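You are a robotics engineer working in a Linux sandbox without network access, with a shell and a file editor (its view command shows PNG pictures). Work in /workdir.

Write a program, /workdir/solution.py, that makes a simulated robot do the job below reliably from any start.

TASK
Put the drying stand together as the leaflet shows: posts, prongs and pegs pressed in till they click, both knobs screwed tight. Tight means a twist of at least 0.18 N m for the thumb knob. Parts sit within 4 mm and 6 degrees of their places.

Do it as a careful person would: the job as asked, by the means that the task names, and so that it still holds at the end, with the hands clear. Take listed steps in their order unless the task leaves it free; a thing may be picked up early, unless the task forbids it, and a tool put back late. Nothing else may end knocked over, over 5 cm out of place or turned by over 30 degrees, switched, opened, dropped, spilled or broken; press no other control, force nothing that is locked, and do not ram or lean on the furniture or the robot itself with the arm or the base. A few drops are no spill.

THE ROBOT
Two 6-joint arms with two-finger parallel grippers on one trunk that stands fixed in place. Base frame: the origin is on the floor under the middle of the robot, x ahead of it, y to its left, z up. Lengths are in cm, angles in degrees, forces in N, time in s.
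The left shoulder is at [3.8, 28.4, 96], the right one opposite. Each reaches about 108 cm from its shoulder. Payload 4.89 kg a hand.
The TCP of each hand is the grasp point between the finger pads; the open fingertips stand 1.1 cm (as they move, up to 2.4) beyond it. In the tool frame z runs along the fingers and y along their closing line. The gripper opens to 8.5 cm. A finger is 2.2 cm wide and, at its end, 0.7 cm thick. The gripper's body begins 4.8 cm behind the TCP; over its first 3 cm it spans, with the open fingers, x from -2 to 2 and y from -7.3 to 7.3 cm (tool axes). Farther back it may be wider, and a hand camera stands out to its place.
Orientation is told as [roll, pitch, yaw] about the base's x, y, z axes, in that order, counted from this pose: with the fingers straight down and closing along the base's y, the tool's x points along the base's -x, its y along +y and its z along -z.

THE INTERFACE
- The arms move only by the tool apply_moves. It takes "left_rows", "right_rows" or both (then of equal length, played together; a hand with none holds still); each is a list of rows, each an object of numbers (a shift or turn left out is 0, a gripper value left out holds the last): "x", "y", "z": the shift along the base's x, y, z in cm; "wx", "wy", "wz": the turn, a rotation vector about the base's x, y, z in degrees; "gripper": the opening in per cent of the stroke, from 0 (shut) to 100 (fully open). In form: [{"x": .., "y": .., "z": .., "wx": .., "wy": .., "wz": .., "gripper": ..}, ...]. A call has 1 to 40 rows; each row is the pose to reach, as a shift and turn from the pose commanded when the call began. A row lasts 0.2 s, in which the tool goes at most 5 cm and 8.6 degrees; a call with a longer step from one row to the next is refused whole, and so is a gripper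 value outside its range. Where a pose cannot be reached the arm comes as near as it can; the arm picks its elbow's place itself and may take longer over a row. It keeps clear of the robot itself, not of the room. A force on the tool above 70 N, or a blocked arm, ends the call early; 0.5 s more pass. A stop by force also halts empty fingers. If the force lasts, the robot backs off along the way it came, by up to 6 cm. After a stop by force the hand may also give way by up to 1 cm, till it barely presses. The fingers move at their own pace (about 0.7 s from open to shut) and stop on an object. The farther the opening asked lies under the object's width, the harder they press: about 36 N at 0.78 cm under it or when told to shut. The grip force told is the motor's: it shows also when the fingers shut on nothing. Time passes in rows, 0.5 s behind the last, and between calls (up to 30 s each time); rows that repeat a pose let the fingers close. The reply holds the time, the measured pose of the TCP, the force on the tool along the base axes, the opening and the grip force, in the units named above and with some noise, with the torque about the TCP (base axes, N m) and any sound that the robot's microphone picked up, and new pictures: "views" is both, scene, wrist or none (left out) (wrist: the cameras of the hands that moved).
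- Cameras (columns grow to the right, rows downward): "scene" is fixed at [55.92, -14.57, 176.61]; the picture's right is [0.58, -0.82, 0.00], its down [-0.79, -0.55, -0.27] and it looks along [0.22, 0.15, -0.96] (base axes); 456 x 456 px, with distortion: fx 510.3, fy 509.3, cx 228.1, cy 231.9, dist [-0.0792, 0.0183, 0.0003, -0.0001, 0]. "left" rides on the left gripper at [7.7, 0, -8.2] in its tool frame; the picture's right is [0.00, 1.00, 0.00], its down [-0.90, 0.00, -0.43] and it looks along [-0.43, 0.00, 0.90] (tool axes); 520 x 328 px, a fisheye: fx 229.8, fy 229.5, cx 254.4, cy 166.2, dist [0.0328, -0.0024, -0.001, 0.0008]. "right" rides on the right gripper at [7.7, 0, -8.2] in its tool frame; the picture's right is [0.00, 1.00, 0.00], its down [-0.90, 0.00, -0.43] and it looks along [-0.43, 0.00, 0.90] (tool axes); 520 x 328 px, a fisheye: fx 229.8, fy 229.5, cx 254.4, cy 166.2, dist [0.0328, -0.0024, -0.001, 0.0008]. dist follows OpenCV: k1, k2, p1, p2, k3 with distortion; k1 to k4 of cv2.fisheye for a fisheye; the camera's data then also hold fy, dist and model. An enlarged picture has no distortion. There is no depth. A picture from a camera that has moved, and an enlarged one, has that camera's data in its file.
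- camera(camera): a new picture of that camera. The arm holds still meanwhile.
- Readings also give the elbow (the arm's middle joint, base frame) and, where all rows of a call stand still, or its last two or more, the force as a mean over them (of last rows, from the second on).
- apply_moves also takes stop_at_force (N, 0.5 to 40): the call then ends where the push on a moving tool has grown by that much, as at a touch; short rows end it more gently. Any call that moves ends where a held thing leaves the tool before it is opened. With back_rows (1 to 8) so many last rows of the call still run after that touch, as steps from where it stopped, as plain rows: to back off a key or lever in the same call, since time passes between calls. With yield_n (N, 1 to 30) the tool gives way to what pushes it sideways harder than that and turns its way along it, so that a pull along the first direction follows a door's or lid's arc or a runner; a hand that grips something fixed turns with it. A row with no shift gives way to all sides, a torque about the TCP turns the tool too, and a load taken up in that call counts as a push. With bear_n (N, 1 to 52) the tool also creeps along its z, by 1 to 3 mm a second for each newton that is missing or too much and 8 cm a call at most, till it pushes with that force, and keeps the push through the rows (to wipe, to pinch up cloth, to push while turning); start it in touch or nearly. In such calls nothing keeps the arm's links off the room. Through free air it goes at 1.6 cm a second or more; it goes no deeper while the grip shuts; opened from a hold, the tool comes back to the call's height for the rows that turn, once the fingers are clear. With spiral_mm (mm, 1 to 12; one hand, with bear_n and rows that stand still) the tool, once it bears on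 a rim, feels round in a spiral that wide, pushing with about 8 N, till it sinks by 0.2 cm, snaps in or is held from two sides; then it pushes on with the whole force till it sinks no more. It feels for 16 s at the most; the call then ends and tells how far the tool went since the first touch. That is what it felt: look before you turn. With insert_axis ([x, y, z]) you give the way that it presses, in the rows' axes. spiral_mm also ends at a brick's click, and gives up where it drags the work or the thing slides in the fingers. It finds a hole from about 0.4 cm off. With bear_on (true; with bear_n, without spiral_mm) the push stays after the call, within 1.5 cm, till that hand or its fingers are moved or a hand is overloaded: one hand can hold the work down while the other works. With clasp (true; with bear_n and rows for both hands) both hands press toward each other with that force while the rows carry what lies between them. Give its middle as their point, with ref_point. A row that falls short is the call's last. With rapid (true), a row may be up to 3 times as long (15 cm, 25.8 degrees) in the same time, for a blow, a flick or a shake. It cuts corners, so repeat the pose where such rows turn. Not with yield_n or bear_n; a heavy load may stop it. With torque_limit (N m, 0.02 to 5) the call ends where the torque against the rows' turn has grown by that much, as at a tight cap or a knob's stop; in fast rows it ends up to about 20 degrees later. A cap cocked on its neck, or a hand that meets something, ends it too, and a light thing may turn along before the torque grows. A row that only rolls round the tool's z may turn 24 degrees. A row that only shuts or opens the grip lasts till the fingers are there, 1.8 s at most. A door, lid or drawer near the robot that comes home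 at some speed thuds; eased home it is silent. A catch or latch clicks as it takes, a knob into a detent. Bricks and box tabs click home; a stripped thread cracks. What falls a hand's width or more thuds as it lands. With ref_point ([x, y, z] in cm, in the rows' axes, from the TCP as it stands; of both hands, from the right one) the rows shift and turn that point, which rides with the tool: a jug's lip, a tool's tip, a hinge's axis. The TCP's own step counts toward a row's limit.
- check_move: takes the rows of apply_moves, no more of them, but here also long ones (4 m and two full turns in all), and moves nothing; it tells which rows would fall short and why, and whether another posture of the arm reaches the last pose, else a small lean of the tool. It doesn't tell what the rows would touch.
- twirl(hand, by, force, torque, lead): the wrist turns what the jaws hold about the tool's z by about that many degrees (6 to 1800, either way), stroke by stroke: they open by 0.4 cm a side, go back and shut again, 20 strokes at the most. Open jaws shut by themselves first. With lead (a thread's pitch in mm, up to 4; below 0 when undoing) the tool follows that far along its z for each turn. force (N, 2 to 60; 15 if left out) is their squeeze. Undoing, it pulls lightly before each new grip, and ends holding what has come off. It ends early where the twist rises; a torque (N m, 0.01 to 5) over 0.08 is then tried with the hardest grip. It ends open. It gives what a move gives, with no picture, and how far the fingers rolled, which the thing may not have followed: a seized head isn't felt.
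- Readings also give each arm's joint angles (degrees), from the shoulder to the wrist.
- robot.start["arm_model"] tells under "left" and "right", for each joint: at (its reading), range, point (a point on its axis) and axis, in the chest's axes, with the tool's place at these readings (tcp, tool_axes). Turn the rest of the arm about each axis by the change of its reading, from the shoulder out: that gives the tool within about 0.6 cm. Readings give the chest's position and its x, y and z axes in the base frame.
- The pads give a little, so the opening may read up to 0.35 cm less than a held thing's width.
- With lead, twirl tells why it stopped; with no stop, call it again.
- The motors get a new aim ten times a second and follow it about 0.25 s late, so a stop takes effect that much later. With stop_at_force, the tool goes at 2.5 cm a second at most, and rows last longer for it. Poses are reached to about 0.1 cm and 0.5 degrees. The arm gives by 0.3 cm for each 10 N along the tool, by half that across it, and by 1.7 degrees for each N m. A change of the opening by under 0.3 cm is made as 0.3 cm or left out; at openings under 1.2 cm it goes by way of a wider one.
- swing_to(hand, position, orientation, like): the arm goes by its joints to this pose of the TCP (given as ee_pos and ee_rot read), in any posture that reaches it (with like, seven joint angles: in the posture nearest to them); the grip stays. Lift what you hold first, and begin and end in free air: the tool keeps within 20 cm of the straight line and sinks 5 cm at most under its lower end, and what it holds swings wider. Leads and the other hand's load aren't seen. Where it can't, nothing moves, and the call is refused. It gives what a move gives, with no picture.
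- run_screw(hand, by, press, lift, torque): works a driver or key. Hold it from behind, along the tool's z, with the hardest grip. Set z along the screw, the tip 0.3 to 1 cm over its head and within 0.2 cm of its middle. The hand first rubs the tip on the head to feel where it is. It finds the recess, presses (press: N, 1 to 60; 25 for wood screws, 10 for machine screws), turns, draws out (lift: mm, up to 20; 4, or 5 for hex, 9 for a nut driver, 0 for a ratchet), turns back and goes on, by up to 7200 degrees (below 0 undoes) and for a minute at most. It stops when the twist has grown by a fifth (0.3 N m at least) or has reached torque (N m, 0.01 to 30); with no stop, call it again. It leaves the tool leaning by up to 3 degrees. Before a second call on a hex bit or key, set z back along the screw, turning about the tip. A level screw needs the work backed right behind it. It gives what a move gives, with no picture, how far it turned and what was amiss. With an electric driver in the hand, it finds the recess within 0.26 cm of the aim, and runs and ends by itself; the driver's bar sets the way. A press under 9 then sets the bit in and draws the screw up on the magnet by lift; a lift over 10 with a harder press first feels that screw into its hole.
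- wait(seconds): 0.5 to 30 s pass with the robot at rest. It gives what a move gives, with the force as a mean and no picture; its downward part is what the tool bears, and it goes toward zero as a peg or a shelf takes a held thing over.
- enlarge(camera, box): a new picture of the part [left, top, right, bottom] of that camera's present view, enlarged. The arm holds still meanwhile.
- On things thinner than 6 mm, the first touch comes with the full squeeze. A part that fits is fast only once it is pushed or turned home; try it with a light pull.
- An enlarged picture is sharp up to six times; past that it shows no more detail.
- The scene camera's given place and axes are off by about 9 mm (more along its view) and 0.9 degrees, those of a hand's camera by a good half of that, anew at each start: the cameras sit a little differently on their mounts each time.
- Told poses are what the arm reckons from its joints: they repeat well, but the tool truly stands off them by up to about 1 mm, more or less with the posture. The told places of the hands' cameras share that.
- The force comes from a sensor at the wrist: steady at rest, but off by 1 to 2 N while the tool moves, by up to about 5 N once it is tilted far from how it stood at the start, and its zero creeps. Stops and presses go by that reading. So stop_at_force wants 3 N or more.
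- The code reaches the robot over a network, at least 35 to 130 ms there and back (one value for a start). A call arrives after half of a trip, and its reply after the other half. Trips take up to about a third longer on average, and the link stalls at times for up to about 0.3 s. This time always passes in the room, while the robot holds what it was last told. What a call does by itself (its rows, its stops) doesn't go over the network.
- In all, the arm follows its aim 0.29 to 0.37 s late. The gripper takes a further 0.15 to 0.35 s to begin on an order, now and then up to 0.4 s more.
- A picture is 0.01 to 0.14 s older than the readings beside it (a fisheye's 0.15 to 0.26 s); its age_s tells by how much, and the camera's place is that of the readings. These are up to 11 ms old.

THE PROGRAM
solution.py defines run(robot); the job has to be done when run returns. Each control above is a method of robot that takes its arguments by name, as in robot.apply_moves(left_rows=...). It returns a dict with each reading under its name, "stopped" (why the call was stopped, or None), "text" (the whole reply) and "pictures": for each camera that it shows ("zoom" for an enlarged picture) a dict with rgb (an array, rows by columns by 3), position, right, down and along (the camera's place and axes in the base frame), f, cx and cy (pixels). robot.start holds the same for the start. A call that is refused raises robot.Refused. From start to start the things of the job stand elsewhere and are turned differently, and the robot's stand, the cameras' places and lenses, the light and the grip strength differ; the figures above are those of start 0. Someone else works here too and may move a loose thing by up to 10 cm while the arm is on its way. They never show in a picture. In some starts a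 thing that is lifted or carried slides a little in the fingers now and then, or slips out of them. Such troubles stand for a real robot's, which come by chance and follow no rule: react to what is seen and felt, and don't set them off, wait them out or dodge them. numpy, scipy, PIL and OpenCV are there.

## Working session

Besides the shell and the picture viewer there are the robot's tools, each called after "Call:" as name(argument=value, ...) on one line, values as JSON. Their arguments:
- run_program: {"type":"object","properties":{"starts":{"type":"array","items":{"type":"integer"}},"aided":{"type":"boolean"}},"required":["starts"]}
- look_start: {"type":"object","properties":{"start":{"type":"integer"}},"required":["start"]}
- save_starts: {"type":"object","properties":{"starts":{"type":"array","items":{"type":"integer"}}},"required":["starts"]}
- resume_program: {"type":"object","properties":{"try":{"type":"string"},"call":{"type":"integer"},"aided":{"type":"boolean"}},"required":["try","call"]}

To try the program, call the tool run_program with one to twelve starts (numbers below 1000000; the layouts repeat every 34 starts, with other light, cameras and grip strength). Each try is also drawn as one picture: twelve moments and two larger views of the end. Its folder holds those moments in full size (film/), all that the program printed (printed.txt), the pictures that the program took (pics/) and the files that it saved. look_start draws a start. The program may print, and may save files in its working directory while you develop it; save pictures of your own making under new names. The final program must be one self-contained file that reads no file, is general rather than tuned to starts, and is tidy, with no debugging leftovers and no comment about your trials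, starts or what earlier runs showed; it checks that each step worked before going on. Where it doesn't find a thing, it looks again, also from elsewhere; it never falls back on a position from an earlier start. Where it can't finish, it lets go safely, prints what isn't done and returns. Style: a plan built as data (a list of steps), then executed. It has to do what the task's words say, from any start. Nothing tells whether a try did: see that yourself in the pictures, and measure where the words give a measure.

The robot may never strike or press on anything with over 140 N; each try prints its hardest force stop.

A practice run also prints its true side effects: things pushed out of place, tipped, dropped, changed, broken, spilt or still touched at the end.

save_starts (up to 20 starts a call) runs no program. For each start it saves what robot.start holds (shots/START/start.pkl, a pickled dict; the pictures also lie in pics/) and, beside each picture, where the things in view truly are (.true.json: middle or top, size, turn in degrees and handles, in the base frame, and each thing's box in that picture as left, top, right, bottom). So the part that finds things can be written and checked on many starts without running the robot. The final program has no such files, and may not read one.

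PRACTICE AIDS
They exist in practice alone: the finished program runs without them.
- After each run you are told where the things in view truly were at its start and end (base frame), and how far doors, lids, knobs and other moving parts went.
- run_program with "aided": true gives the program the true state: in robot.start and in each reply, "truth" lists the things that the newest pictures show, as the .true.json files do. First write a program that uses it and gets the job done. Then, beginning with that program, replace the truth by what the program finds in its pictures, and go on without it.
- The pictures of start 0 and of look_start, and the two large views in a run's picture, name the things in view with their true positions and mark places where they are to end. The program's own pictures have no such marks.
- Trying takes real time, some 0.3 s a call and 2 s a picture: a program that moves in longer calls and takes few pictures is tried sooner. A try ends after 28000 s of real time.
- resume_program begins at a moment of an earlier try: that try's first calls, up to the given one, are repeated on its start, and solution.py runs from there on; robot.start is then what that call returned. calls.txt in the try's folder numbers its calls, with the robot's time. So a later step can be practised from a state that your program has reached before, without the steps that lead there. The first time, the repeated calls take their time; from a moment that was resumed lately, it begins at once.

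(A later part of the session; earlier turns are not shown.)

```bash
cd /workdir; cat src/75_finding.py
```

```text
# ---------------------------------------------------------------------------- finding

WORK_AREA = ((63, 104), (-48, 56))
LEAFLET_AREA = ((90, 116), (-30, 50))
SEARCH_STEPS = {"base": 0.8, "board": 0.8, "leaflet": 0.8, "rail": 0.6, "post": 0.6,
                "prong": 0.5, "peg": 0.5, "knob": 0.35, "holder": 0.3}
AROUND = [(50, 22), (0, -15), (-50, 22)]
FIXED = (0.005,) * 6
FINE = (0.6, 0.35, 0.2, 0.15)
LIKELY, SURE, NO_FIT = 0.42, 0.55, (0.0, [])
INVENTORY = [(BASE, 1), (BOARD, 1), (RAIL, 1), (HOLDER, 1), (KNOB, 2), (POST, 2), (PRONG, 2), (PEG, 2)]


def sliding(thing, shift, turn, rise=0.002):
    """How far a thing that rests on something may be off: along the level, and about the vertical."""
    axes = np.abs(thing.pose[:3, :3].T)
    return (*(axes @ (shift, shift, rise)), *(axes @ (0.005, 0.005, turn)))


def grazing(views):
    """How far the base may seem raised or sunk: seen from low down, that would pass for a shift."""
    return max(0.002, 0.2 * (1 - (max(view.eye[2] for view in views) - TABLE - BASE_TOP) / 14))


def lies(shape):
    """The ways in which a thing may lie, as (shape, roll, level), the usual one first."""
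    if not shape.width:
        return [(STOCKED_BOARD, 0, 0.0)] * (shape is BOARD) + [(shape, 0, 0.0)]
    if shape.name == "rail":
        return [(RAIL, 0, 1.1), (RAIL_ON_EDGE, 0, 0.3), (RAIL, 0, BASE_TOP)]
    return [(shape, roll, level) for roll in (0, shape.lying) for level in (BOARD_TOP, BASE_TOP)]


def hunt(shape, roll, level, view, things, earlier=None):
    """Where in a view, among known things, a thing that lies this way may be, each with its merit.

    Given an earlier picture, only the places that have changed since are tried.
    """
    step, solids = SEARCH_STEPS[shape.name], [solid for thing in things for solid in thing.solids]
    turn = 360 if roll else 360 / shape.symmetry if shape.symmetry else 1
    yaws = np.arange(0, turn, min(30, 500 * step / shape.girth))
    frames = np.array([resting(shape, TABLE + level, yaw, roll) for yaw in yaws])
    shifts = grid(*LEAFLET_AREA if shape is LEAFLET else WORK_AREA, step)
    top = max(solid.at(frames[0]).corners[:, 2].max() for solid in shape.solids)
    shifts = shifts[view.shows(shifts + top * UP, solids)]
    if shape.width:
        shifts = shifts[np.abs(levels_at(shifts, things) - TABLE - level) < 1.9]
    if earlier:
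        shifts = shifts[view.differs(earlier, shifts + Thing(shape, frames[0]).middle)]
    if not len(shifts):
        return {}
    centre, spotted = shifts.mean(axis=0), {}
    for score, frame in search(shape, shifted(frames, centre), shifts - centre, [view], step)[:1500]:
        thing = Thing(shape, frame)
        if (all(length(thing.middle - other.middle) > 2.5 for other in spotted)
                and could_lie(thing, things) and not is_echo(thing, view, things)):
            spotted[thing] = score
        if len(spotted) == 5:
            break
    reaches = np.array([2, 1, 0.5, 0.4]) * step
    shares = {thing: refine({thing: np.maximum(sliding(thing, 1, 3), 0.5)}, [view], things, reaches)[thing]
              for thing in spotted}
    return {thing: share + 2 * spotted[thing] for thing, share in shares.items()
            if share > (0.25 if earlier else 0.4)}


def levels_at(points, things, margin=0.0):
    """The heights of the surfaces at these points: the table's, the board's or the base's."""
    levels = np.full(len(points), TABLE)
    for solid in (solid for thing in things if thing.shape in (BOARD, BASE) for solid in thing.solids):
        if not solid.is_round:
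            over = replace(solid, half=solid.half + 99 * UP).distance(points) < margin
            levels[over] = np.maximum(levels[over], solid.corners[:, 2].max())
    return levels


def levels_under(part, things, margin):
    return levels_at(place(part.pose, part.shape.core), things, margin)


def could_lie(thing, things):
    """Whether a thing is on the table, and neither floats nor reaches into one of these things."""
    points = place(thing.pose, thing.shape.core)
    lowest = min(solid.corners[:, 2].min() for solid in thing.solids)
    return (thing.middle[0] > TABLE_EDGE and lowest < levels_at(points, things, 1.0).max() + 1.3
            and clearance(points, 0, [solid for other in things for solid in other.solids]) > -0.4)


def is_echo(thing, view, things):
    """Whether most of a thing lies in line with known parts, whose edges it may have borrowed."""
    rays = unit(place(thing.pose, thing.shape.core) - view.eye)
    hits = [solid.entry(view.eye, rays) for other in things if other.shape.width for solid in other.solids]
    return bool(hits) and np.isfinite(hits).any(axis=0).mean() > 0.65


def guesses(part):
    """The ways in which a spotted part may truly lie, as (shape, roll, yaw)."""
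    shape, yaw = part.shape, heading(part.pose)
    if shape.name == "rail":
        return [(RAIL, 0, yaw), (RAIL_ON_EDGE, 0, yaw)]
    if shape is KNOB:
        return [(KNOB, 0, 0), (KNOB, 180, 0)] + [(KNOB, 90, yaw + turn) for turn in range(0, 360, 45)]
    if lean(part.pose) > 45:
        return [(shape, shape.lying, yaw), (shape, shape.lying, yaw + 180)]
    return [(shape, 0, turn) for turn in (range(0, 90, 18) if shape is POST else [0])]


def measure(part, views, things):
    """The best fit of a loose part near where it was spotted, as (share of its edges that fit, part).

    It is tried lying flat on what is under it and, unless that is even ground, lying askew.
    Which end of a post is its top shows only by the stud.
    """
    def fitted(shape, roll, yaw, loose=None):
        level = levels_under(part, things, 0.1).max()
        way = Thing(shape, shifted(resting(shape, level, yaw, roll), part.middle * (1, 1, 0)))
        frames = [turned(way.pose, turn * 140 / shape.girth * UP, way.middle) for turn in (-1, 0, 1)]
        way.pose = search(shape, frames, grid((-2.8, 2.8), (-2.8, 2.8), 0.4), views, 0.4, things)[0][1]
        share = refine({way: loose or sliding(way, 1, 10)}, views, things, (1.2, *FINE))[way]
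        stud = agreement(Thing(STUD, way.pose), views, things) if shape is POST else 0
        return share + stud / 2, share, way, roll

    merit, share, flat, roll = max((fitted(*way) for way in guesses(part)), key=lambda fit: fit[0])
    near = [solid for thing in things for solid in thing.solids if thing.shape.width or solid.is_round]
    if (np.ptp(np.r_[levels_under(flat, things, 1.0), levels_under(flat, things, -1.0)]) < 0.1
            and clearance(place(flat.pose, flat.shape.core), flat.shape.spheres[:, 3], near) > 0.3):
        return share, flat
    kind = RAIL if flat.shape is RAIL_ON_EDGE else flat.shape
    askew = [fitted(kind, roll + more, heading(flat.pose) + flip, (1, 1, 1, 15, 15, 10))
             for more in (0, 25, -25) for flip in (0, 180)[:1 + (roll > 0)]]
    best = max(askew, key=lambda fit: fit[0])
    return best[1:3] if best[0] > merit + 0.07 else (share, flat)


def confirm_part(cell, *rivals):
    """Look at a loose part from three sides; gives the best fit for these sightings, as (share, [part])."""
    views = cell.views_of(rivals[0].middle, 20 + rivals[0].shape.girth / 12, AROUND)
    fits = [measure(part, views, cell.things) for part in rivals if len(views) > 1]
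    fits = [(share, [part]) for share, part in fits
            if could_lie(part, cell.things) and not all(is_echo(part, view, cell.things) for view in views)]
    return max(fits, key=lambda fit: fit[0], default=NO_FIT)


def confirm_base(cell, base):
    """Measure the base with the hands' cameras, and with it how they sit on their mounts."""
    cell.wall = max(NEAREST_WALL, base.pose[1, 3] + ELBOW_ROOM)
    hands = [hand for hand in HANDS if hand not in cell.held]
    cameras = [cell.body.cameras[hand] for hand in hands]
    views = [view for hand in hands for view in
             cell.views_of(base.middle, 29, [(-65, 0), (0, 28), (0, -15), (65, 0)], hand)]
    frames = [pose((*base.pose[:2, 3], TABLE), (0, 0, heading(base.pose) + flip + turn))
              for turn in (-2, 0, 2) for flip in (0, 180)]
    mounts = [camera.mount for camera in cameras]
    if views:
        base.pose = search(BASE, frames, grid((-5, 5), (-5, 5), 0.6), views, 0.8)[0][1]
        refine({base: sliding(base, 1, 2)}, views, cell.things, (1.5, 1.0, 0.6, 0.45, 0.45), cameras)
        loose = {base: sliding(base, 0.2, 1)}
        share = refine(loose, views, cell.things, (0.3, 0.3, 0.2, 0.12), cameras)[base]
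        if share > SURE:
            return share, [base]
    for camera, mount in zip(cameras, mounts):
        camera.mount = mount
    return NO_FIT


def confirm_board(cell, board):
    """Measure the board, either way round, with the rods that stand in it."""
    views, fits = cell.views_of(board.pose[:3, 3] + UP, 32, [(40, 20), (-40, 20)]), []
    for flip in (0, 180) if views else ():
        frames = [pose((*board.pose[:2, 3], TABLE), (0, 0, heading(board.pose) + flip + turn))
                  for turn in (-2, 0, 2)]
        stocked = Thing(STOCKED_BOARD,
                        search(STOCKED_BOARD, frames, grid((-4, 4), (-4, 4), 0.5), views, 0.5)[0][1])
        refine({stocked: sliding(stocked, 1, 2)}, views, cell.things, FINE)
        bare, *rods = [Thing(shape, stocked.pose @ slot) for shape, slot in [(BOARD, pose()), *BOARD_SLOTS]]
        shares = refine(dict.fromkeys([bare, *rods], FIXED), views, [*cell.things, bare, *rods], (0.25,))
        rods = [rod for rod in rods if shares[rod] > LIKELY]
        if could_lie(bare, cell.things):
            fits.append((shares[bare] - 0.05 * (1 + bool(flip)) + 0.1 * len(rods), [bare, *rods]))
    return max(fits, key=lambda fit: fit[0], default=NO_FIT)


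def align_scene(cell):
    """Learn how the scene camera sits, from the things that the hands' cameras have measured."""
    view, camera = cell.scene, cell.body.cameras["scene"]
    for base in cell.all(BASE):
        score, seen = search(BASE, [base.pose], grid((-7, 7), (-7, 7), 0.4), [view], 0.8)[0]
        if score > 0.3:
            turn = np.cross(unit(seen[:3, 3] - view.eye), unit(base.pose[:3, 3] - view.eye))
            camera.mount = camera.mount + np.r_[0, 0, 0, np.degrees(turn @ view.told[:3, :3])]
            known = [thing for thing in cell.things if thing.shape in (BASE, BOARD, *RODS)]
            refine(dict.fromkeys(known, FIXED), [view], cell.things, (1.5, 1.2, 0.7, 0.4, 0.2), [camera])


def is_gone(thing, view, things):
    """Whether a view shows the place of a thing well, and the thing is not in it."""
    in_sight = len(visible_outline(thing, view, things, thing.shape.girth / 60))
    return in_sight > 30 and refine({thing: FIXED}, [view], things, (0.5,))[thing] < 0.2


def review(cell):
    """Look over the table with the hands away, and give up the places of things that have moved."""
    cell.park()
    scene = cell.body.look("scene")
    cell.forget(*(thing for thing in cell.things if thing.is_loose and is_gone(thing, scene, cell.things)))
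    cell.scene, cell.first_scene = scene, cell.first_scene or scene


def overviews(cell):
    """Pictures that show much of the table: the scene camera's, then a hand's from high up."""
    yield cell.scene
    review(cell)
    yield cell.scene
    for y, aside in ((-28, 0), (-12, 40), (4, -40), (20, 0), (38, 0)):
        yield from cell.views_of(np.array([86, y, TABLE]), 36, [(aside, 0)])


def sightings(cell, shape):
    """Where a thing of this shape may be, the likeliest place first; for each, how it may lie there.

    The base and the board are first sought where they were, a part where the table has changed.
    """
    if not shape.width:
        yield from [[thing] for thing in cell.lost
                    if thing.shape is shape and not is_gone(thing, cell.scene, cell.things)][:1]
    ways = lies(shape)
    for view in overviews(cell):
        is_later = shape.width and view is cell.scene and view is not cell.first_scene
        for earlier, some in itertools.product([cell.first_scene, None] if is_later else [None],
                                               [ways] if shape in RODS else [ways[:1], ways[1:]]):
            merits = {thing: merit for way in some
                      for thing, merit in hunt(*way, view, cell.things, earlier).items()}
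            ranked = sorted(merits, key=merits.get, reverse=True)
            for _ in range((2 if view is cell.scene else 1) + (shape in RODS)):
                near = [thing for thing in ranked
                        if length(thing.middle - ranked[0].middle) < shape.girth / 6]
                ranked = [thing for thing in ranked if thing not in near]
                kinds = [(thing.shape, lean(thing.pose) > 45) for thing in near]
                if near:
                    yield [near[kinds.index(kind)] for kind in dict.fromkeys(kinds)]


def best_sighting(cell, shape):
    """Look closely at one sighting after another, till a fit is sure or no better one turns up."""
    confirm = {BASE: confirm_base, BOARD: confirm_board}.get(shape, confirm_part)
    best, seen = NO_FIT, []
    for rivals in sightings(cell, shape):
        if sum(length(rivals[0].middle - middle) < 2 for middle in seen) < 2:
            best = max(best, confirm(cell, *rivals), key=lambda fit: fit[0])
            if best[0] > max(LIKELY, SURE - 0.025 * len(seen)):
                break
            seen.append(rivals[0].middle)
    return best


def find(cell, shape):
    """Find one more thing of this shape, and add it to the known ones."""
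    share, found = best_sighting(cell, shape)
    if share < LIKELY:
        cell.forget(*(thing for thing in cell.things if thing.is_loose))
        raise Trouble(f"the {shape.name} is nowhere to be seen", weight=3)
    cell.things += found
    if not shape.width:
        align_scene(cell)


def track_base(cell, views):
    """Measure the base anew, which the work may have pushed a little; tells whether it is seen."""
    base, rise = cell.base, grazing(views)
    base.pose = before = shifted(base.pose, (TABLE - base.pose[2, 3]) * UP)
    stayed = refine({base: sliding(base, 0.2, 0.3, rise)}, views, cell.things, FINE)[base], base.pose
    frames = [before @ yawed(turn) for turn in range(-6, 7, 2)]
    others = [thing for thing in cell.things if thing is not base]
    base.pose = search(BASE, frames, grid((-1.8, 1.8), (-1.8, 1.8), 0.3), views, 0.3, others)[0][1]
    moved = refine({base: sliding(base, 0.5, 2, rise)}, views, cell.things, FINE)[base] - 0.1, base.pose
    share, base.pose = max(stayed, moved, key=lambda way: way[0])
    if share < 0.3:
        base.pose = before
    cell.follow_base()
    return share >= 0.3


def seen_in_seat(cell, step, views, give):
    """The part that these views show in a step's place, within give of its height; or None."""
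    track_base(cell, views)
    frame = cell.base.pose @ step.seat
    seen = Thing(step.shape, shifted(frame, give / 3 * UP))
    others = [thing for thing in cell.things if thing is not cell.in_seat(step)]
    share = refine({seen: (0.2, 0.2, give / 2, 2, 2, 2)}, views, others, (max(give, 0.6), *FINE))[seen]
    off = place(inverse(frame), seen.middle) - seen.hinge
    if share > 0.35 and length(off[:2]) < 0.4 and abs(off[2]) < give and lean(seen.pose) < 6:
        seen.seat = shifted(step.seat, off[2] * UP)
        return seen
    return None


def take_stock(cell, step):
    """Find every thing whose place is not known; the step's own part may be in its seat."""
    while True:
        if not cell.scene:
            review(cell)
        if cell.all(BOARD) and not cell.all(LEAFLET):
            merits = hunt(LEAFLET, 0, 0.0, cell.scene, cell.things)
            cell.things += sorted(merits, key=merits.get)[-1:]
        shape = next((shape for shape, count in INVENTORY if len(cell.all(shape)) < count), None)
        if not shape:
            return
        part = None
        if shape is step.shape and not cell.in_seat(step):
            middle = place(cell.base.pose @ step.seat, shape.height / 2 * UP)
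            part = seen_in_seat(cell, step, cell.views_of(middle, 22, AROUND), 1.1)
        if part:
            cell.things.append(part)
        else:
            find(cell, shape)
        cell.follow_base()
```

```bash
cd /workdir; cat src/80_handling.py src/85_fitting.py
```

```text
# ---------------------------------------------------------------------------- taking and leaving

def holds(cell, hand):
    """Whether the fingers are still shut on their part."""
    return abs(cell.body.gap(hand) - cell.held[hand].shape.width) < 0.45


def let_go(cell, hand):
    """Open the fingers and draw them off the part."""
    part = cell.carried(hand)
    cell.body.relax(hand)
    cell.body.grip(hand, opening(part.shape))
    cell.held.pop(hand).grip = None
    cell.body.shift(hand, cell.way_out, step=0.5, stop_at_force=15)
    return part


def reach_for(cell, transfer, visit):
    """Bring the open fingers round a part, after a last look at it and its neighbours."""
    body, hand, part = cell.body, transfer.hand, transfer.part
    part.pose[:3, :3] = (visit.tool @ inverse(transfer.grip))[:3, :3]
    if body.gap(hand) > opening(part.shape) + 0.2:
        body.grip(hand, opening(part.shape))
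    cell.travel(hand, shifted(part.pose @ transfer.grip, visit.away))
    cell.way_out = visit.away
    body.grip(hand, opening(part.shape))
    view = body.look(hand)
    gone = [thing for thing in cell.things
            if thing.is_loose and length(thing.middle - part.middle) < 18
            and thing is not part and is_gone(thing, view, cell.things)]
    turn = 1.5 if part.shape.name == "rail" else 0.1
    if refine({part: sliding(part, 0.3, turn)}, [view], cell.things, FINE)[part] < 0.33:
        gone.append(part)
    if gone:
        cell.forget(*gone)
        raise Trouble(f"the {gone[0].shape.name} is not where it was")
    tool = part.pose @ transfer.grip
    if (body.line(hand, shifted(tool, 0.7 * visit.away), stop_at_force=7)
            or body.line(hand, tool, step=0.45, stop_at_force=7)
            or is_gone(part, body.look(hand), cell.things)):
        body.line(hand, shifted(tool, visit.away))
        cell.forget(part)
        raise Trouble(f"the hand has not got round the {part.shape.name}")


def close_on(cell, transfer):
    """Shut the fingers on the part that they stand round."""
    hand, part = transfer.hand, transfer.part
    cell.body.grip(hand, part.shape.width - 0.6 if part.shape is HOLDER else 0)
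    part.grip, cell.held[hand] = transfer.grip, part
    if not holds(cell, hand):
        cell.forget(let_go(cell, hand))
        raise Trouble(f"the fingers have missed the {part.shape.name}")


def has_slid(part, grip, limit):
    """Whether a held part has swung, or slid by over a limit, since it was held with this grip."""
    return length(turn_between(grip, part.grip)) > 3 or length((grip - part.grip)[:3, 3]) > limit


def take(cell, transfer):
    """Pick a part up, and see that it has come along."""
    hand, part = transfer.hand, transfer.part
    reach_for(cell, transfer, transfer.pick)
    close_on(cell, transfer)
    cell.taken_from, cell.attempts = Goal(part.pose, LIFT), 1
    stopped = cell.body.shift(hand, LIFT * UP, step=0.4, stop_at_force=15)
    if stopped:
        raise Trouble(stopped)
    refit_load(cell, hand, [cell.body.look(hand)])
    if not has_slid(part, transfer.grip, 1.0):
        part.grip = transfer.grip


def refit_load(cell, hand, views):
    """Measure how a part lies in the fingers, where it may have slid down or swung."""
    if not holds(cell, hand):
        raise Trouble("the part has slipped out of the fingers")
    part, tool = cell.carried(hand), cell.body.tool(hand)
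    others = [thing for thing in cell.things if thing is not part]
    reaches = (0.3, 0.15, 0.1) if len(views) == 1 else (0.3, 0.15, 0.08, 0.05)

    def fitted(frames, shifts, loose, doubt):
        way = Thing(part.shape, search(part.shape, frames, shifts, views, 0.15, [])[0][1], part.grip)
        refine({way: loose}, views, others, reaches)
        return agreement(way, views, others) - doubt, way.pose

    drops = grid((0, 0), (-0.3, 0.8 if part.shape is KNOB else 2.0), 0.1)[:, 1:2] * -UP
    ways = [fitted([part.pose], np.zeros((1, 3)), (0.1, 0.08, 0.04, 0.2, 0.6, 0.3), 0),
            fitted([part.pose], drops, (0.1, 0.08, 0.3, 0.2, 0.6, 0.3), 0.06)]
    if part.shape is not KNOB:
        hinge = place(part.pose, part.hinge)
        frames = [turned(part.pose, turn * tool[:3, 1], hinge) for turn in np.arange(-30, 31, 2)]
        ways.append(fitted(frames, drops[::2], (0.15, 0.08, 0.3, 0.2, 4, 0.3), 0.1))
    part.pose = max(ways, key=lambda way: way[0])[1]
    part.grip = inverse(part.pose) @ tool


def hover(cell, hand, goal):
    """Bring the held part over its goal and measure it there.

    Gives the visit, the pose that the part is to have at the goal, and a wide and a close view.
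    """
    body, part = cell.body, cell.held[hand]
    for _ in range(3):
        planned = part.grip
        visit = goal.visit(hand, part.shape, planned, cell.solids())
        if not visit:
            raise Trouble(f"the {part.shape.name} cannot be brought to its place with this grip")
        cell.travel(hand, shifted(visit.tool, goal.rise * UP))
        cell.way_out = visit.away
        wide = body.look(hand)
        focus = place(cell.carried(hand).pose, (-12 * (part.shape.name == "rail"), 0, 0))
        corners = np.array(list(itertools.product((-1, 1), (-1, 1), (-1.4, 0.8))))
        views = [wide, body.zoom(hand, wide, focus + corners * (*[0.7 + part.shape.width / 2] * 2, 2))]
        refit_load(cell, hand, views)
        if not has_slid(part, planned, 0.6):
            break
    return visit, visit.tool @ inverse(planned), views


def square_up(cell, hand, frame):
    """Turn the held part about its foot till it stands as the frame does."""
    for _ in range(3):
        part = cell.carried(hand)
        turn = turn_between(part.pose, frame)
        if not part.shape.symmetry:
            turn -= (turn @ frame[:3, 2]) * frame[:3, 2]
        if length(turn) < (0.15 if part.shape is RAIL else 0.5):
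            return
        cell.body.nudge(hand, turn, part.pose[:3, 3])


def lower(cell, hand, point, lowest, force):
    """Lower the held part till it meets this force; gives how high over a point its foot has ended."""
    above = cell.carried(hand).pose[2, 3] - point[2]
    cell.body.shift(hand, (lowest - above) * UP, step=0.13, stop_at_force=force)
    if not holds(cell, hand):
        raise Trouble("the part has slipped out of the fingers")
    return cell.carried(hand).pose[2, 3] - point[2]


def come_down(cell, hand, point, height, lowest):
    """Bring the held part's foot to a height over a point, then lower it till it touches."""
    for more in (0.9, 0.4):
        cell.body.shift(hand, point + (height + more) * UP - cell.carried(hand).pose[:3, 3],
                        step=0.5, stop_at_force=2 * TOUCH)
    return lower(cell, hand, point, lowest, TOUCH)


def set_down(cell, hand, goal):
    """Put the held part down at a goal and leave it there."""
    _, frame, _ = hover(cell, hand, goal)
    square_up(cell, hand, frame)
    come_down(cell, hand, frame[:3, 3], 1.8, -0.8)
    return let_go(cell, hand)


def put_back(cell, hand):
    """Put the held part where it was taken from or, if its grip does not allow that, on the table."""
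    part, solids = cell.held[hand], cell.solids()
    rolls = [0] * (part.shape not in (PRONG, PEG)) + [part.shape.lying] * (part.shape.name != "rail")
    spots = (Goal(spot, LIFT) for roll in rolls
             for spot in itertools.islice(free_spots(part.shape, roll, solids), 100))
    for goal in itertools.chain([cell.taken_from], spots):
        if goal.visit(hand, part.shape, part.grip, solids):
            cell.forget(set_down(cell, hand, goal))
            return
    raise Trouble(f"no place to put the {part.shape.name} down")


def lay_out(cell, relay):
    """Move a part to a free spot of the table, and measure it as it lies there."""
    take(cell, relay)
    part = set_down(cell, relay.hand, relay.goal)
    cell.things.remove(part)
    shape = RAIL if part.shape is RAIL_ON_EDGE else part.shape
    rest = resting(shape, TABLE, heading(part.pose), shape.lying * (lean(part.pose) > 55))
    share, found = confirm_part(cell, Thing(shape, shifted(rest, part.middle * (1, 1, 0))))
    if share > LIKELY:
        cell.things += found


def fetch(cell, step):
    """Get a step's part into a hand that can take it to its place, if need be by way of the table.

    A grip that has not done after three attempts is taken anew.  A part that has fallen over
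    goes first, as it may be in the way.
    """
    for hand, part in list(cell.held.items()):
        cell.attempts += 1
        if (cell.attempts % 4 and part.shape is step.shape
                and step.goal(cell.base).visit(hand, part.shape, part.grip, cell.solids())):
            return hand
        put_back(cell, hand)
    for _ in range(4):
        take_stock(cell, step)
        goal, parts = step.goal(cell.base), [part for part in cell.all(step.shape) if part.is_loose]
        for some in ([part for part in parts if lean(part.pose) > 20], parts):
            direct = [plan_transfer(part, goal, cell.solids(part)) for part in some
                      if part.shape is step.shape and not (part.shape is KNOB and lean(part.pose) > 6)]
            if any(direct):
                transfer = min(filter(None, direct), key=lambda way: way.cost)
                take(cell, transfer)
                return transfer.hand
            relay = next(filter(None, (plan_relay(part, goal, cell.solids(part)) for part in some)), None)
            if relay:
                lay_out(cell, relay)
                break
        else:
            cell.forget(*parts)
            break
    raise Trouble(f"no way to take the {step.shape.name} to its place")



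# ---------------------------------------------------------------------------- fitting the parts

TRIAL_OFFSETS = np.array([(0, 0, 0), (1, 0, 0), (-1, 0, 0), (0, 1, 0), (0, -1, 0), (2, 0, 0), (-2, 0, 0)])
HARDEST_PRESS = 32
LANDING = 0.785
ADVANCE = 0.125 / 360
LAST_STRETCH = 170
TIGHT, HOLD_DOWN = 0.25, 14


def line_up(cell, hand, step):
    """Hover over a step's seat and measure the base from there; gives the visit and the part's goal."""
    base = cell.base
    visit, frame, (wide, close) = hover(cell, hand, step.goal(base))
    seat = inverse(base.pose) @ frame
    if not track_base(cell, [wide]):
        cell.forget(base)
        raise Trouble("the base is not where it was")
    if step.shape in (*RODS, HOLDER):
        loose = sliding(base, 0.1, 0.005, grazing([close]))
        refine({base: loose}, [close], cell.things, (0.15, 0.08, 0.05))
    cell.follow_base()
    square_up(cell, hand, base.pose @ seat)
    cell.body.tare(hand)
    return visit, base.pose @ seat


def correct_by_touch(cell, hand, excess):
    """Correct the held part's model by a touch that has shown its foot to be lower by excess.

    The error lies mostly along the camera's line of sight, and a long part swings with it.
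    """
    part, tool = cell.carried(hand), cell.body.tool(hand)
    foot = part.pose[:3, 3]
    sight, lever = unit(foot - place(tool, CAMERA)), foot - place(part.pose, part.hinge)
    shift = -excess * (sight[2] * sight + 0.04 * UP) / (sight[2] ** 2 + 0.04)
    swing = np.degrees(np.cross(lever, shift)) / (lever @ lever + 36)
    part.grip = inverse(shifted(turned(part.pose, swing, foot), shift)) @ tool


def lift_out(cell, hand, step, why):
    """Take the held part out of its seat again, and give up this attempt."""
    cell.held[hand].seat = None
    cell.body.shift(hand, (step.rim + 1.5) * UP, step=0.3, stop_at_force=2 * TOUCH)
    raise Trouble(f"the {step.shape.name} {why}")


def insert(cell, hand, step):
    """Lower the held part past the rim of its seat, trying round about in small steps."""
    _, frame = line_up(cell, hand, step)
    part, play = cell.held[hand], 0.045 if step.shape is POST else 0.12
    seen_grip, inside = part.grip, min(step.rim - 0.45, 1.1)
    points = itertools.cycle(place(frame, play * TRIAL_OFFSETS))
    point = next(points)
    for trial in range(len(TRIAL_OFFSETS) + 2):
        height = come_down(cell, hand, point, step.rim, -0.3)
        if step.shape is not RAIL and inside < height < step.rim - 0.15:
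            height = lower(cell, hand, point, inside - 0.5, 2 * TOUCH)
        if height < inside:
            part.seat = step.seat
            return
        excess = height - step.rim
        if step.shape is not RAIL and (0.15 if trial else 0) <= abs(excess) < 1.1:
            correct_by_touch(cell, hand, excess)
            cell.body.shift(hand, (0.7 - min(excess, 0)) * UP, step=0.3, stop_at_force=2 * TOUCH)
            square_up(cell, hand, frame)
        else:
            point = next(points)
    part.grip = seen_grip
    lift_out(cell, hand, step, "does not go in")


def leave(cell, part, step):
    """Let go of the rail or the holder, once it is seen to be down all round."""
    for hand in list(cell.held):
        refit_load(cell, hand, [cell.body.look(hand)])
        if lean(part.pose) > 2.5 or abs(part.pose[2, 3] - TABLE - step.height) > 0.45:
            lift_out(cell, hand, step, "has caught on one side")
        let_go(cell, hand)


def reach_seated(cell, part, step):
    """Bring the open fingers of either hand round a part that is in its seat."""
    transfer = plan_transfer(part, step.goal(cell.base), cell.solids(part))
    if not transfer:
        raise Trouble(f"no way to get hold of the {part.shape.name}")
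    reach_for(cell, transfer, transfer.leave)
    cell.body.tare(transfer.hand)
    return transfer


def is_fast(body, hand):
    """Whether the held part resists a light pull."""
    body.relax(hand)
    body.bear_more(hand, -6)
    pull = -body.bearing(hand)
    body.bear_more(hand, 6)
    return pull > 2.5


def press(body, hand):
    """Press ever harder, till a catch clicks or the hand sinks; tells whether it has clicked."""
    start = body.tool(hand)[2, 3]
    for _ in range(16):
        if "snap" in body.heard or body.bearing(hand) > HARDEST_PRESS or body.tool(hand)[2, 3] < start - 1.4:
            break
        body.bear_more(hand, 7 if body.bearing(hand) < 6 else 3.5)
    return "snap" in body.heard


def push_on(cell, part):
    """Push on the top of a part in its seat with the shut fingers, till it clicks or is firmly home."""
    body, expected = cell.body, part.middle
    way = plan_push(place(part.pose, (part.shape.height + 2.2) * UP), cell.solids())
    if not way:
        raise Trouble(f"no way to push on the {part.shape.name}")
    hand, above = way
    body.grip(hand, 0)
    cell.travel(hand, above)
    track_base(cell, [body.look(hand)])
    body.shift(hand, part.middle - expected - 0.8 * UP, step=0.4, stop_at_force=TOUCH)
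    body.tare(hand)
    body.heard.discard("snap")
    has_touched = body.shift(hand, -2.2 * UP, step=0.13, stop_at_force=TOUCH)
    is_home = has_touched and (press(body, hand) or body.bearing(hand) > HARDEST_PRESS)
    body.relax(hand)
    body.line(hand, above, step=0.5, stop_at_force=15)
    if not is_home:
        raise Trouble(f"the fingers have slid off the {part.shape.name}")


def press_home(cell, part, step):
    """Press a post, prong or peg into its hole till it clicks: in the fingers, or else on its top."""
    for hand in list(cell.held):
        press(cell.body, hand)
        let_go(cell, hand)
    cell.follow_base()
    if "snap" not in cell.body.heard:
        push_on(cell, part)


def press_again(cell):
    """Push on every post, prong and peg once more; on a post by way of its knob, if it has one."""
    fitted = [part for part in cell.things if part.seat is not None and part.shape in (*RODS, KNOB)]
    for part in fitted:
        if not any(length((other.seat - part.seat)[:2, 3]) < 1 and other.seat[2, 3] > part.seat[2, 3]
                   for other in fitted):
            push_on(cell, part)


def stroke(body, hand, axis, angle, rate, **options):
    """Turn a hand about a knob's axis: clockwise down the thread, or back; gives how far it got."""
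    start = body.aim[hand]
    tools = [shifted(turned(start, -turn * UP, axis), -max(turn, 0) * ADVANCE * UP)
             for turn in angle * eased([0, abs(angle) / rate])]
    if body.play(hand, tools + tools[-1:], pressing=True, **options):
        return (180 - turn_between(start, body.aim[hand])[2] - angle / 2) % 360 - 180 + angle / 2
    return angle


def start_thread(cell, hand, step):
    """Set the held knob on its stud and turn it till the thread has caught, trying round about."""
    body, knob = cell.body, cell.held[hand]
    visit, frame = line_up(cell, hand, step)
    excess = come_down(cell, hand, frame[:3, 3], LANDING, 0.1) - LANDING
    if abs(excess) < 0.3:
        correct_by_touch(cell, hand, excess)
    for offset in TRIAL_OFFSETS:
        axis = place(frame, 0.3 * offset)
        come_down(cell, hand, axis, LANDING, 0.3)
        body.bear(hand, TOUCH)
        gone = stroke(body, hand, axis, 40, 6)
        if is_fast(body, hand):
            gone += stroke(body, hand, axis, min(visit.sweep, 90) - gone, 8)
            knob.seat = shifted(step.seat, (LANDING - gone * ADVANCE) * UP)
            body.grip(hand, opening(KNOB))
            stroke(body, hand, axis, -gone, 8)
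            let_go(cell, hand)
            return
        body.shift(hand, 0.7 * UP, step=0.2, stop_at_force=TOUCH)
        stroke(body, hand, axis, -gone, 8)
    lift_out(cell, hand, step, "does not catch its thread")


def twist(body, hand, axis):
    """The torque on a hand about an upright axis."""
    return (body.torque(hand) + np.cross(body.tool(hand)[:3, 3] - axis, body.force(hand)) / 100)[2]


def tighten(body, hand, axis, sweep, idle):
    """Turn a knob in small steps, holding its post down.

    Gives how far it went, and whether two steps in a row have shown it to be tight.
    """
    body.bear(hand, HOLD_DOWN)
    gone, twists = 0.0, [0.0, 0.0]
    while sweep - gone > 1:
        gone += stroke(body, hand, axis, min(sweep - gone, 8 if twists[-1] < TIGHT / 2 else 3), 4)
        twists.append(twist(body, hand, axis) - idle)
        if min(twists[-2:]) > TIGHT:
            body.pause(hand)
            body.pause(hand)
            return gone, True
    return gone, False


def screw_down(cell, knob, step):
    """Turn a knob on its stud, stroke by stroke, till it is tight."""
    body, transfer = cell.body, reach_seated(cell, knob, step)
    hand, sweep, axis = transfer.hand, transfer.leave.sweep, knob.pose[:3, 3]
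    start = shifted(body.aim[hand], -knob.seat[2, 3] * UP)
    left, is_tight, idle = (knob.seat[2, 3] - step.height) / ADVANCE, False, []
    while not is_tight and left > -720:
        idle.append(twist(body, hand, axis))
        close_on(cell, transfer)
        gone = 0.0
        if left > LAST_STRETCH + 20:
            if len(idle) == 1:
                body.bear(hand, TOUCH)
            gone = stroke(body, hand, axis, min(sweep, left - LAST_STRETCH), 8, torque_limit=TIGHT)
        if gone < sweep - 20:
            more, is_tight = tighten(body, hand, axis, sweep - gone, np.median(idle))
            gone += more
        left -= gone
        knob.seat = shifted(step.seat, max(left, 0) * ADVANCE * UP)
        body.relax(hand)
        body.grip(hand, opening(KNOB))
        stroke(body, hand, axis, -gone, 8)
        body.line(hand, shifted(start, knob.seat[2, 3] * UP))
    let_go(cell, hand)
    if not is_tight:
        cell.forget(knob)
        raise Trouble("the knob does not get tight")
```

```bash
cd /workdir; cat src/90_plan.py src/dev_rec.py src/dev_drop.py; ls runs | tail -30; cat tools/lg.sh
```

```text
# ---------------------------------------------------------------------------- the job

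PATIENCE = 8


@dataclass
class Step:
    """One part to fit: its place and its foot's height on the base, and how high it meets a rim.

    bring gets the held part into that place; fasten finishes the work on it and lets go.
    """
    name: str
    shape: Shape
    spot: tuple
    height: float
    rim: float
    bring: Callable
    fasten: Callable

    @property
    def seat(self):
        return pose((*self.spot, self.height))

    def goal(self, base):
        above = 1.6 if self.shape in (RAIL, HOLDER) else 2.3
        return Goal(base.pose @ self.seat, self.rim + above, is_screwed=self.shape is KNOB)


def make_plan():
    """The leaflet's steps, in its order."""
    post_foot, pin_foot = BASE_TOP - SOCKET_DEPTH, BASE_TOP - PIN_LENGTH
    rail_foot = post_foot + POST_HEIGHT
    stages = [(POST, SOCKETS, post_foot, SOCKET_DEPTH, insert, press_home),
              (RAIL, [np.mean(SOCKETS, axis=0)], rail_foot, RAIL_HEIGHT + LANDING, insert, leave),
              (KNOB, SOCKETS, rail_foot + RAIL_HEIGHT, LANDING, start_thread, screw_down),
              (PRONG, PRONG_HOLES, pin_foot, PIN_LENGTH, insert, press_home),
              (PEG, PEG_HOLES, pin_foot, PIN_LENGTH, insert, press_home),
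              (HOLDER, [RING], BASE_TOP, RING_HEIGHT, insert, leave)]
    return [Step(f"{shape.name} {number}" if len(spots) > 1 else shape.name, shape, spot, *rest)
            for shape, spots, *rest in stages for number, spot in enumerate(spots, 1)]


def recover(cell):
    """Write off a part that has left the fingers, and let go of one that is in its seat."""
    for hand, part in list(cell.held.items()):
        cell.body.relax(hand)
        if not holds(cell, hand):
            cell.forget(cell.held.pop(hand))
        elif part.seat is not None:
            let_go(cell, hand)


def attempt(cell, step):
    """Fit one part, and see that it sits."""
    recover(cell)
    take_stock(cell, step)
    cell.body.heard.discard("snap")
    if not cell.in_seat(step):
        step.bring(cell, fetch(cell, step), step)
    part = cell.in_seat(step)
    cell.follow_base()
    step.fasten(cell, part, step)
    part.seat = step.seat
    cell.follow_base()
    nearest = min(HANDS, key=cell.is_parked)
    if not (seen_in_seat(cell, step, [cell.body.look(nearest)], 0.4)
            or seen_in_seat(cell, step, cell.views_of(part.middle, 22, AROUND), 0.4)):
        cell.forget(part)
        raise Trouble(f"the {part.shape.name} does not sit in its place")
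    if "pop" in cell.body.heard:
        press_again(cell)
        cell.body.heard.discard("pop")


def clear_away(cell):
    """Put back what a hand still holds, and take both hands out of the way."""
    recover(cell)
    for hand in list(cell.held):
        put_back(cell, hand)
    cell.park()


def persist(action, *arguments):
    """Try an action till it works; gives the last trouble if patience runs out first."""
    patience = PATIENCE
    while True:
        try:
            return action(*arguments)
        except Trouble as trouble:
            patience -= trouble.weight
            if patience <= 0:
                return trouble


def run(robot):
    cell, plan = Cell(robot), make_plan()
    for hand in HANDS:
        cell.body.grip(hand, opening(POST))
    for index, step in enumerate(plan):
        trouble = persist(attempt, cell, step)
        if trouble:
            print(f"Not done: {', '.join(left.name for left in plan[index:])} ({trouble}).")
            break
    else:
        print("The drying stand is put together.")
    trouble = persist(clear_away, cell)
    if trouble:
        print(f"The hands could not be cleared away: {trouble}.")


# ---- development recorder
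import pickle as _pk, time as _tm, traceback as _tb, sys as _sys
class _Rec:
    def __init__(s, robot):
        s._r = robot; s.start = robot.start; s.Refused = robot.Refused; s.n = -1; s.t0 = _tm.time(); s.t = 0; s.truth = []
        s._put('start', {}, robot.start)
    def _put(s, name, k, r):
        r = dict(r); r['pictures'] = {c: {**p, 'rgb': cv2.imencode('.jpg', p['rgb'], [1, 98, cv2.IMWRITE_JPEG_SAMPLING_FACTOR, cv2.IMWRITE_JPEG_SAMPLING_FACTOR_444])[1]} for c, p in (r.get('pictures') or {}).items()}
        with open('rec.pkl', 'wb' if name == 'start' else 'ab') as f: _pk.dump((name, k, r), f)
        s.n += 1; s.t = r.get('time', s.t); s.truth = r.get('truth') if r['pictures'] else s.truth
        if r.get('heard') or (r.get('stopped') and 'as was asked' not in r['stopped']): L('!!', r.get('heard'), r.get('stopped'))
    def __getattr__(s, name):
        def call(**k):
            if _tm.time() - s.t0 > CAP: raise _Cap('wall cap')
            r = getattr(s._r, name)(**k); s._put(name, k, r); return r
        return call
def _f(x):
    if isinstance(x, Thing): return '%s(%.2f,%.2f,%.2f y%.1f t%.1f)' % (x.shape.name, *x.pose[:3, 3], heading(x.pose), lean(x.pose))
    if isinstance(x, (np.ndarray, list, tuple)): return '[' + ' '.join(map(_f, x)) + ']'
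    if isinstance(x, (float, np.floating)): return '%.2f' % x
    return str(x)
def L(*a):
    with open('log.txt', 'a') as f: f.write('%d t%.0f ' % (REC.n, REC.t) + ' '.join(map(_f, a)) + '\n')
def _true(t):
    c = [o for o in REC.truth or [] if o['name'].endswith(t.shape.name)]
    if not c: return ''
    o = min(c, key=lambda o: length(t.middle[:2] - o['centre'][:2])); return 'T%s z%.1f y%d t%d' % (o['centre'], o['foot_top_z'][0], o.get('yaw', 0), o.get('tilt', 0))
def _wrap(name, after=None, before=None):
    f = globals()[name]
    def g(*a, **k):
        x = before and before(*a, **k); r = f(*a, **k)
        if after: after(r, x, *a, **k)
        return r
    globals()[name] = g
def _snap(cell, tag):
    st = dict(things=[(next(k for k, v in globals().items() if v is t.shape), t.pose, t.grip, t.seat) for t in cell.things], held={h: cell.things.index(p) for h, p in cell.held.items() if p in cell.things},
              cams={k: (c.mount, c.grey) for k, c in cell.body.cameras.items()}, aim=dict(cell.body.aim), n=REC.n, tag=tag, t=REC.t, tools={h: cell.body.tool(h) for h in HANDS})
    with open('state.pkl', 'ab') as f: _pk.dump(st, f)
_SH = []
_wrap('refine', lambda r, x, *a, **k: _SH.extend(r.values()))
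_wrap('attempt', None, lambda cell, step: (L('==', step.name), _snap(cell, step.name)))
_wrap('review', lambda r, x, cell: L(' review', [t.shape.name for t in cell.things]))
_wrap('best_sighting', lambda r, x, cell, shape: r[1] and L('found', r[1][0], _true(r[1][0]), 'q', r[0], len(r[1])))
_wrap('align_scene', lambda r, x, cell: L('  scene', cell.body.cameras['scene'].mount, _SH[-8 if cell.all(BOARD) else -1:]))
_wrap('measure', lambda r, x, part, *a: L(' measure', part, '->', r))
_wrap('plan_transfer', lambda r, t, part, *a: L(' plan', part.shape.name, r and (r.hand, r.cost, 'tilt', lean(r.grip @ TOOL_DOWN), r.grip[:3, 3]), '%.1fs' % (_tm.process_time() - t)), lambda *a: _tm.process_time())
_wrap('is_gone', lambda r, n, t, *a: len(_SH) > n and _SH[-1] < .4 and L('  gone?', t.shape.name, _SH[-1]), lambda *a: len(_SH))
_AG = []
_wrap('agreement', lambda r, x, *a: _AG.append(r))
_wrap('refit_load', lambda r, g, cell, h, v: L('  load', 'a', [_AG.pop(0) for _ in list(_AG)], 'dfoot', (inverse(g[0] @ inverse(cell.held[h].grip)) )[:3, 3], 'rot', turn_between(np.eye(4), inverse(g[0] @ inverse(cell.held[h].grip))) , cell.held[h], _true(cell.held[h]), 'gap', cell.body.gap(h)), lambda cell, h, v: (_snap(cell, 'load'), (cell.held[h].grip, _SH[-1]))[1])
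_wrap('line_up', lambda r, x, cell, h, step: L('  lined', 'q', _SH[-2:], cell.base, 'sweep', r[0].sweep, 'turn', turn_between(cell.carried(h).pose, r[1])))
_wrap('lower', lambda r, x, cell, h, p, lowest, f: L('  down', f, '->', r, 'lat', (cell.carried(h).pose[:3, 3] - p)[:2], 'F', cell.body.force(h) - cell.body.idle[h]))
_wrap('stroke', lambda r, x, b, h, axis, angle, *a, **k: angle > 0 and L('   stroke', angle, r, 'z', b.tool(h)[2, 3], 'F', b.force(h) - b.idle[h], 'tw', twist(b, h, axis), 'gap', b.gap(h)))
_wrap('tighten', lambda r, x, b, h, axis, sweep, idle: L('   tighten', r, 'idle', idle))
_wrap('close_on', lambda r, x, cell, t: t.part.shape is not KNOB and L('  grip', cell.body.readings[t.hand + '_grasp_force'], cell.body.gap(t.hand)))
_wrap('reach_for', lambda r, x, cell, t, v: L('  reach', t.hand, t.part, _true(t.part), 'q', _SH[-2:], 'sweep', v.sweep))
_wrap('confirm_board', lambda r, x, *a: L('  board', r[0], _SH[-16:]))
_wrap('is_fast', lambda r, x, *a: L('  fast', r))
_wrap('seen_in_seat', lambda r, x, cell, step, v, g: L('  sits', r, _SH[-1], r and _true(r), cell.base, _true(cell.base)))
_push = Body.bear_more
def _p(s, h, force):
    r = _push(s, h, force)
    L('   more', force, 'z', s.tool(h)[2, 3], 'F', s.force(h) - s.idle[h])
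    return r
Body.bear_more = _p
_ti = Trouble.__init__
def _t(s, *a, **k): _ti(s, *a, **k); L('TROUBLE', *a); _TR.append('%d:%s' % (REC.t, a[0][:50]))
Trouble.__init__ = _t; _TR = []
_run = run; CAP = 6000
class _Cap(Exception): pass
def _restore(robot):
    import glob
    for p in sorted(glob.glob('/workdir/runs/*/state.pkl'))[::-1]:
        with open(p, 'rb') as f:
            while True:
                try: st = _pk.load(f)
                except Exception: break
                if abs(st.get('t', -9) - robot.start['time']) < 3 and st['tag'] != 'load' and all(length(np.array(robot.start[h + '_ee_pos']) - st['tools'][h][:3, 3]) < .3 for h in HANDS):
                    cell = Cell(robot); cell.things = [Thing(globals()[n], *r) for n, *r in st['things']]
                    cell.held = {h: cell.things[i] for h, i in st['held'].items()}; cell.body.aim = st['aim']; cell.wall = max([62] + [b.pose[1, 3] + 49 for b in cell.all(BASE)])
                    for k, (m, g) in st['cams'].items(): cell.body.cameras[k].mount, cell.body.cameras[k].grey = m, g
                    cell.scene = cell.first_scene = cell.body.look('scene') if cell.things else None
                    L('resumed', p, st['n'], st['tag']); return cell, st['tag']
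def _resume(robot):
    cell, tag = _restore(robot); plan = make_plan()
    plan = plan[[s.name for s in plan].index(tag):]
    if 'experiment' in globals(): return experiment(cell, plan)
    globals()['Cell'] = lambda r: cell; globals()['make_plan'] = lambda: plan
    _run(robot)
def run(robot):
    global REC
    REC = _Rec(robot); t = _tm.time(), _tm.process_time()
    try: _resume(REC) if robot.start.get('time', 0) > 1 else _run(REC)
    except _Cap: print('CAP')
    except Exception: L(_tb.format_exc()); print(_tb.format_exc()[-400:])
    print(_TR[:8], 'wall %.0f cpu %.0f' % (_tm.time() - t[0], _tm.process_time() - t[1]))


# ---- development: let parts fall on purpose, and go on after a failed step
_S = {'rng': None, 'doom': None, 'todo': set(), 'step': None}
_send0 = Body.send
def _send(s, hand, rows, **o):
    if _S['doom'] and len(rows) >= 7 and not o and 'gripper' not in rows[0]:
        k = min(_S['doom'], len(rows) - 3); _S['doom'] = None
        rows = [dict(r, **({'gripper': float(100 * (s.gap(hand) + .7) / STROKE)} if i >= k - 2 else {})) for i, r in enumerate(rows[:k + 4])]
        _send0(s, hand, rows); s.grip(hand, 0); L('DROPPED', _S['step'], k)
        return 'dropped'
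    return _send0(s, hand, rows, **o)
Body.send = _send
def _doom(r, x, cell, t):
    if _S['step'] in _S['todo']: _S['todo'].discard(_S['step']); _S['doom'] = int(_S['rng'].integers(6, 12))
_wrap('take', _doom)
_wrap('plan_relay', lambda r, t, part, *a: L(' relay', part, r and (r.hand, r.cost, Thing(part.shape, r.goal.frame)), '%.1fs' % (_tm.process_time() - t)), lambda *a: _tm.process_time())
def _odd():
    return ['%s%s y%d t%d' % (o['name'].split()[-1], o['centre'], o['yaw'], o['tilt']) for o in REC.truth or [] if o.get('tilt', 0) > 8 and 'leaflet' not in o['name']]
_wrap('review', lambda r, x, cell: L('  odd', _odd()))
def _run(robot):
    cell, plan = Cell(robot), make_plan(); out = []
    rng = _S['rng'] = np.random.default_rng(int(abs(robot.start['left_ee_pos'][0] * 1000 + robot.start['right_ee_pos'][1] * 10)))
    _S['todo'] = {n for n, p in DROPS.items() if rng.random() < p}
    for hand in HANDS: cell.body.grip(hand, opening(POST))
    for step in plan:
        if step.shape is KNOB and SKIP_SCREW: step.height += .75; step.fasten = lambda *a: None
        if step.shape in (RAIL, KNOB) and any(o[0] == '!' and o[1:3] in ('po', 'ra') for o in out): continue
        _S['step'] = step.name; d = step.name in _S['todo']; t = REC.t
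        trouble = persist(attempt, cell, step)
        out.append('!' * bool(trouble) + step.name[:2] + step.name[-1:] + '*' * d + ':%d' % (REC.t - t))
        if trouble:
            L('FAILED', step.name, trouble); persist(clear_away, cell)
            cell.body.look('scene')
            for o in [o for o in REC.truth or [] if o['name'].endswith(step.shape.name) and o.get('tilt', 0) > 8]:
                try: L('  extra', _odd()); cell.views_of(np.array(o['centre']), 22, AROUND)
                except Trouble: pass
            if 'nowhere' in str(trouble): INVENTORY[:] = [(s, c - (s.name in str(trouble))) for s, c in INVENTORY]
    persist(clear_away, cell); print(' '.join(out))
DROPS = {'post 1': .5, 'post 2': .5, 'rail': .4, 'knob 1': .5, 'knob 2': .5, 'prong 1': .4, 'prong 2': .5, 'peg 1': .4, 'peg 2': .5, 'holder': .7}
SKIP_SCREW = True; PATIENCE = 6
023_start82
023_start84
023_start86
023_start87
023_start89
023_start91
024_start103
024_start112
024_start113
024_start115
024_start116
024_start118
024_start120
024_start121
024_start122
024_start123
024_start124
024_start125
025_start139
025_start141
025_start144
025_start145
025_start146
025_start147
025_start148
025_start152
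025_start153
025_start155
025_start158
025_start159
#!/bin/bash
# lg.sh RUN from to : log lines between two calls
awk -v a=$2 -v b=$3 '$1>=a && $1<=b' /workdir/runs/$1/log.txt | grep -v "plan .* None" | cut -c1-${4:-190}
```

```bash
cd /workdir; grep -n "TROUBLE\|^[0-9]* t[0-9]* ==\|found\|review" runs/025_start159/log.txt | cut -c1-170 | head -90; cat runs/025_start159/printed.txt | tail -20
```

```text
1:2 t4 == post 1
2:5 t9  review []
3:24 t55  review []
4:41 t94 found base(80.90,23.50,74.00 y-85.1 t0.0) T[81.0, 23.4, 76.1] z74.0 y-85 t0 q 0.58 1
7:45 t114 found board(82.57,-11.32,74.00 y-90.3 t0.0) T[82.5, -11.5, 75.3] z74.0 y-90 t0 q 0.98 5
10:54 t147  review [base board post post peg peg leaflet]
12:60 t161 found rail(70.04,-9.68,74.28 y103.4 t7.3) T[70.0, -9.9, 75.0] z74.0 y103 t6 q 0.53 1
14:66 t175 found holder(81.29,-1.41,74.80 y-2.4 t0.0) T[81.3, -1.5, 79.2] z74.8 y180 t0 q 0.61 1
20:99 t254  review [base board post post peg peg leaflet rail holder]
22:107 t290 found knob(79.89,-12.98,74.80 y10.2 t0.0) T[79.9, -13.1, 75.8] z74.8 y-15 t0 q 0.45 1
26:128 t347  review [base board post post peg peg leaflet rail holder knob]
33:165 t460 found knob(92.67,-21.03,75.46 y-60.8 t90.0) T[79.9, -13.1, 75.8] z74.8 y-15 t0 q 0.47 1
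35:171 t483 found prong(87.58,-13.98,76.60 y2.0 t0.0) T[87.7, -14.0, 82.6] z75.1 y180 t0 q 0.65 1
37:177 t504 found prong(87.59,-8.99,76.60 y4.2 t0.0) T[87.7, -9.0, 82.6] z75.1 y180 t0 q 0.63 1
53:204 t550 == post 2
67:230 t594 == rail
77:257 t638 == knob 1
131:395 t958 == knob 2
132:395 t958 TROUBLE no way to take the knob to its place
133:395 t958 == knob 2
134:397 t964  review [base board post post peg peg leaflet rail holder knob prong prong]
140:431 t1048  review [base board post post peg peg leaflet rail holder knob prong prong]
146:454 t1122 found knob(79.66,12.71,78.56 y-11.2 t116.2) T[86.5, 11.8, 94.0] z93.0 y76 t0 q 0.47 1
147:454 t1122 TROUBLE no way to take the knob to its place
148:454 t1122 == knob 2
149:457 t1135  review [base board post post peg peg leaflet rail holder knob prong prong]
154:485 t1206  review [base board post post peg peg leaflet rail holder knob prong prong]
161:526 t1348 found knob(71.21,-27.68,74.00 y-1.6 t0.0) T[71.4, -27.8, 75.0] z74.0 y6 t0 q 0.41 1
162:526 t1348 TROUBLE the knob is nowhere to be seen
163:526 t1348 == knob 2
164:529 t1359  review [post post rail knob]
165:546 t1390 found base(80.86,23.54,74.00 y-85.3 t0.0) T[80.9, 23.4, 76.1] z74.0 y-85 t0 q 0.57 1
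168:550 t1400 found board(82.59,-11.32,74.00 y-90.5 t0.0) T[82.5, -11.5, 75.3] z74.0 y-90 t0 q 0.86 3
176:581 t1480 found holder(81.22,-1.45,74.80 y17.1 t0.0) T[81.3, -1.5, 79.2] z74.8 y180 t0 q 0.63 1
186:621 t1585  review [post post rail knob base board peg peg leaflet holder]
195:680 t1760 found knob(78.97,7.26,78.68 y177.8 t108.6) T[86.5, 11.8, 94.0] z93.0 y76 t0 q 0.41 1
196:680 t1760 TROUBLE the knob is nowhere to be seen
Not done: knob 2, prong 1, prong 2, peg 1, peg 2, holder (the knob is nowhere to be seen).
['958:no way to take the knob to its place', '1122:no way to take the knob to its place', '1348:the knob is nowhere to be seen', '1759:the knob is nowhere to be seen'] wall 2827 cpu 489
```

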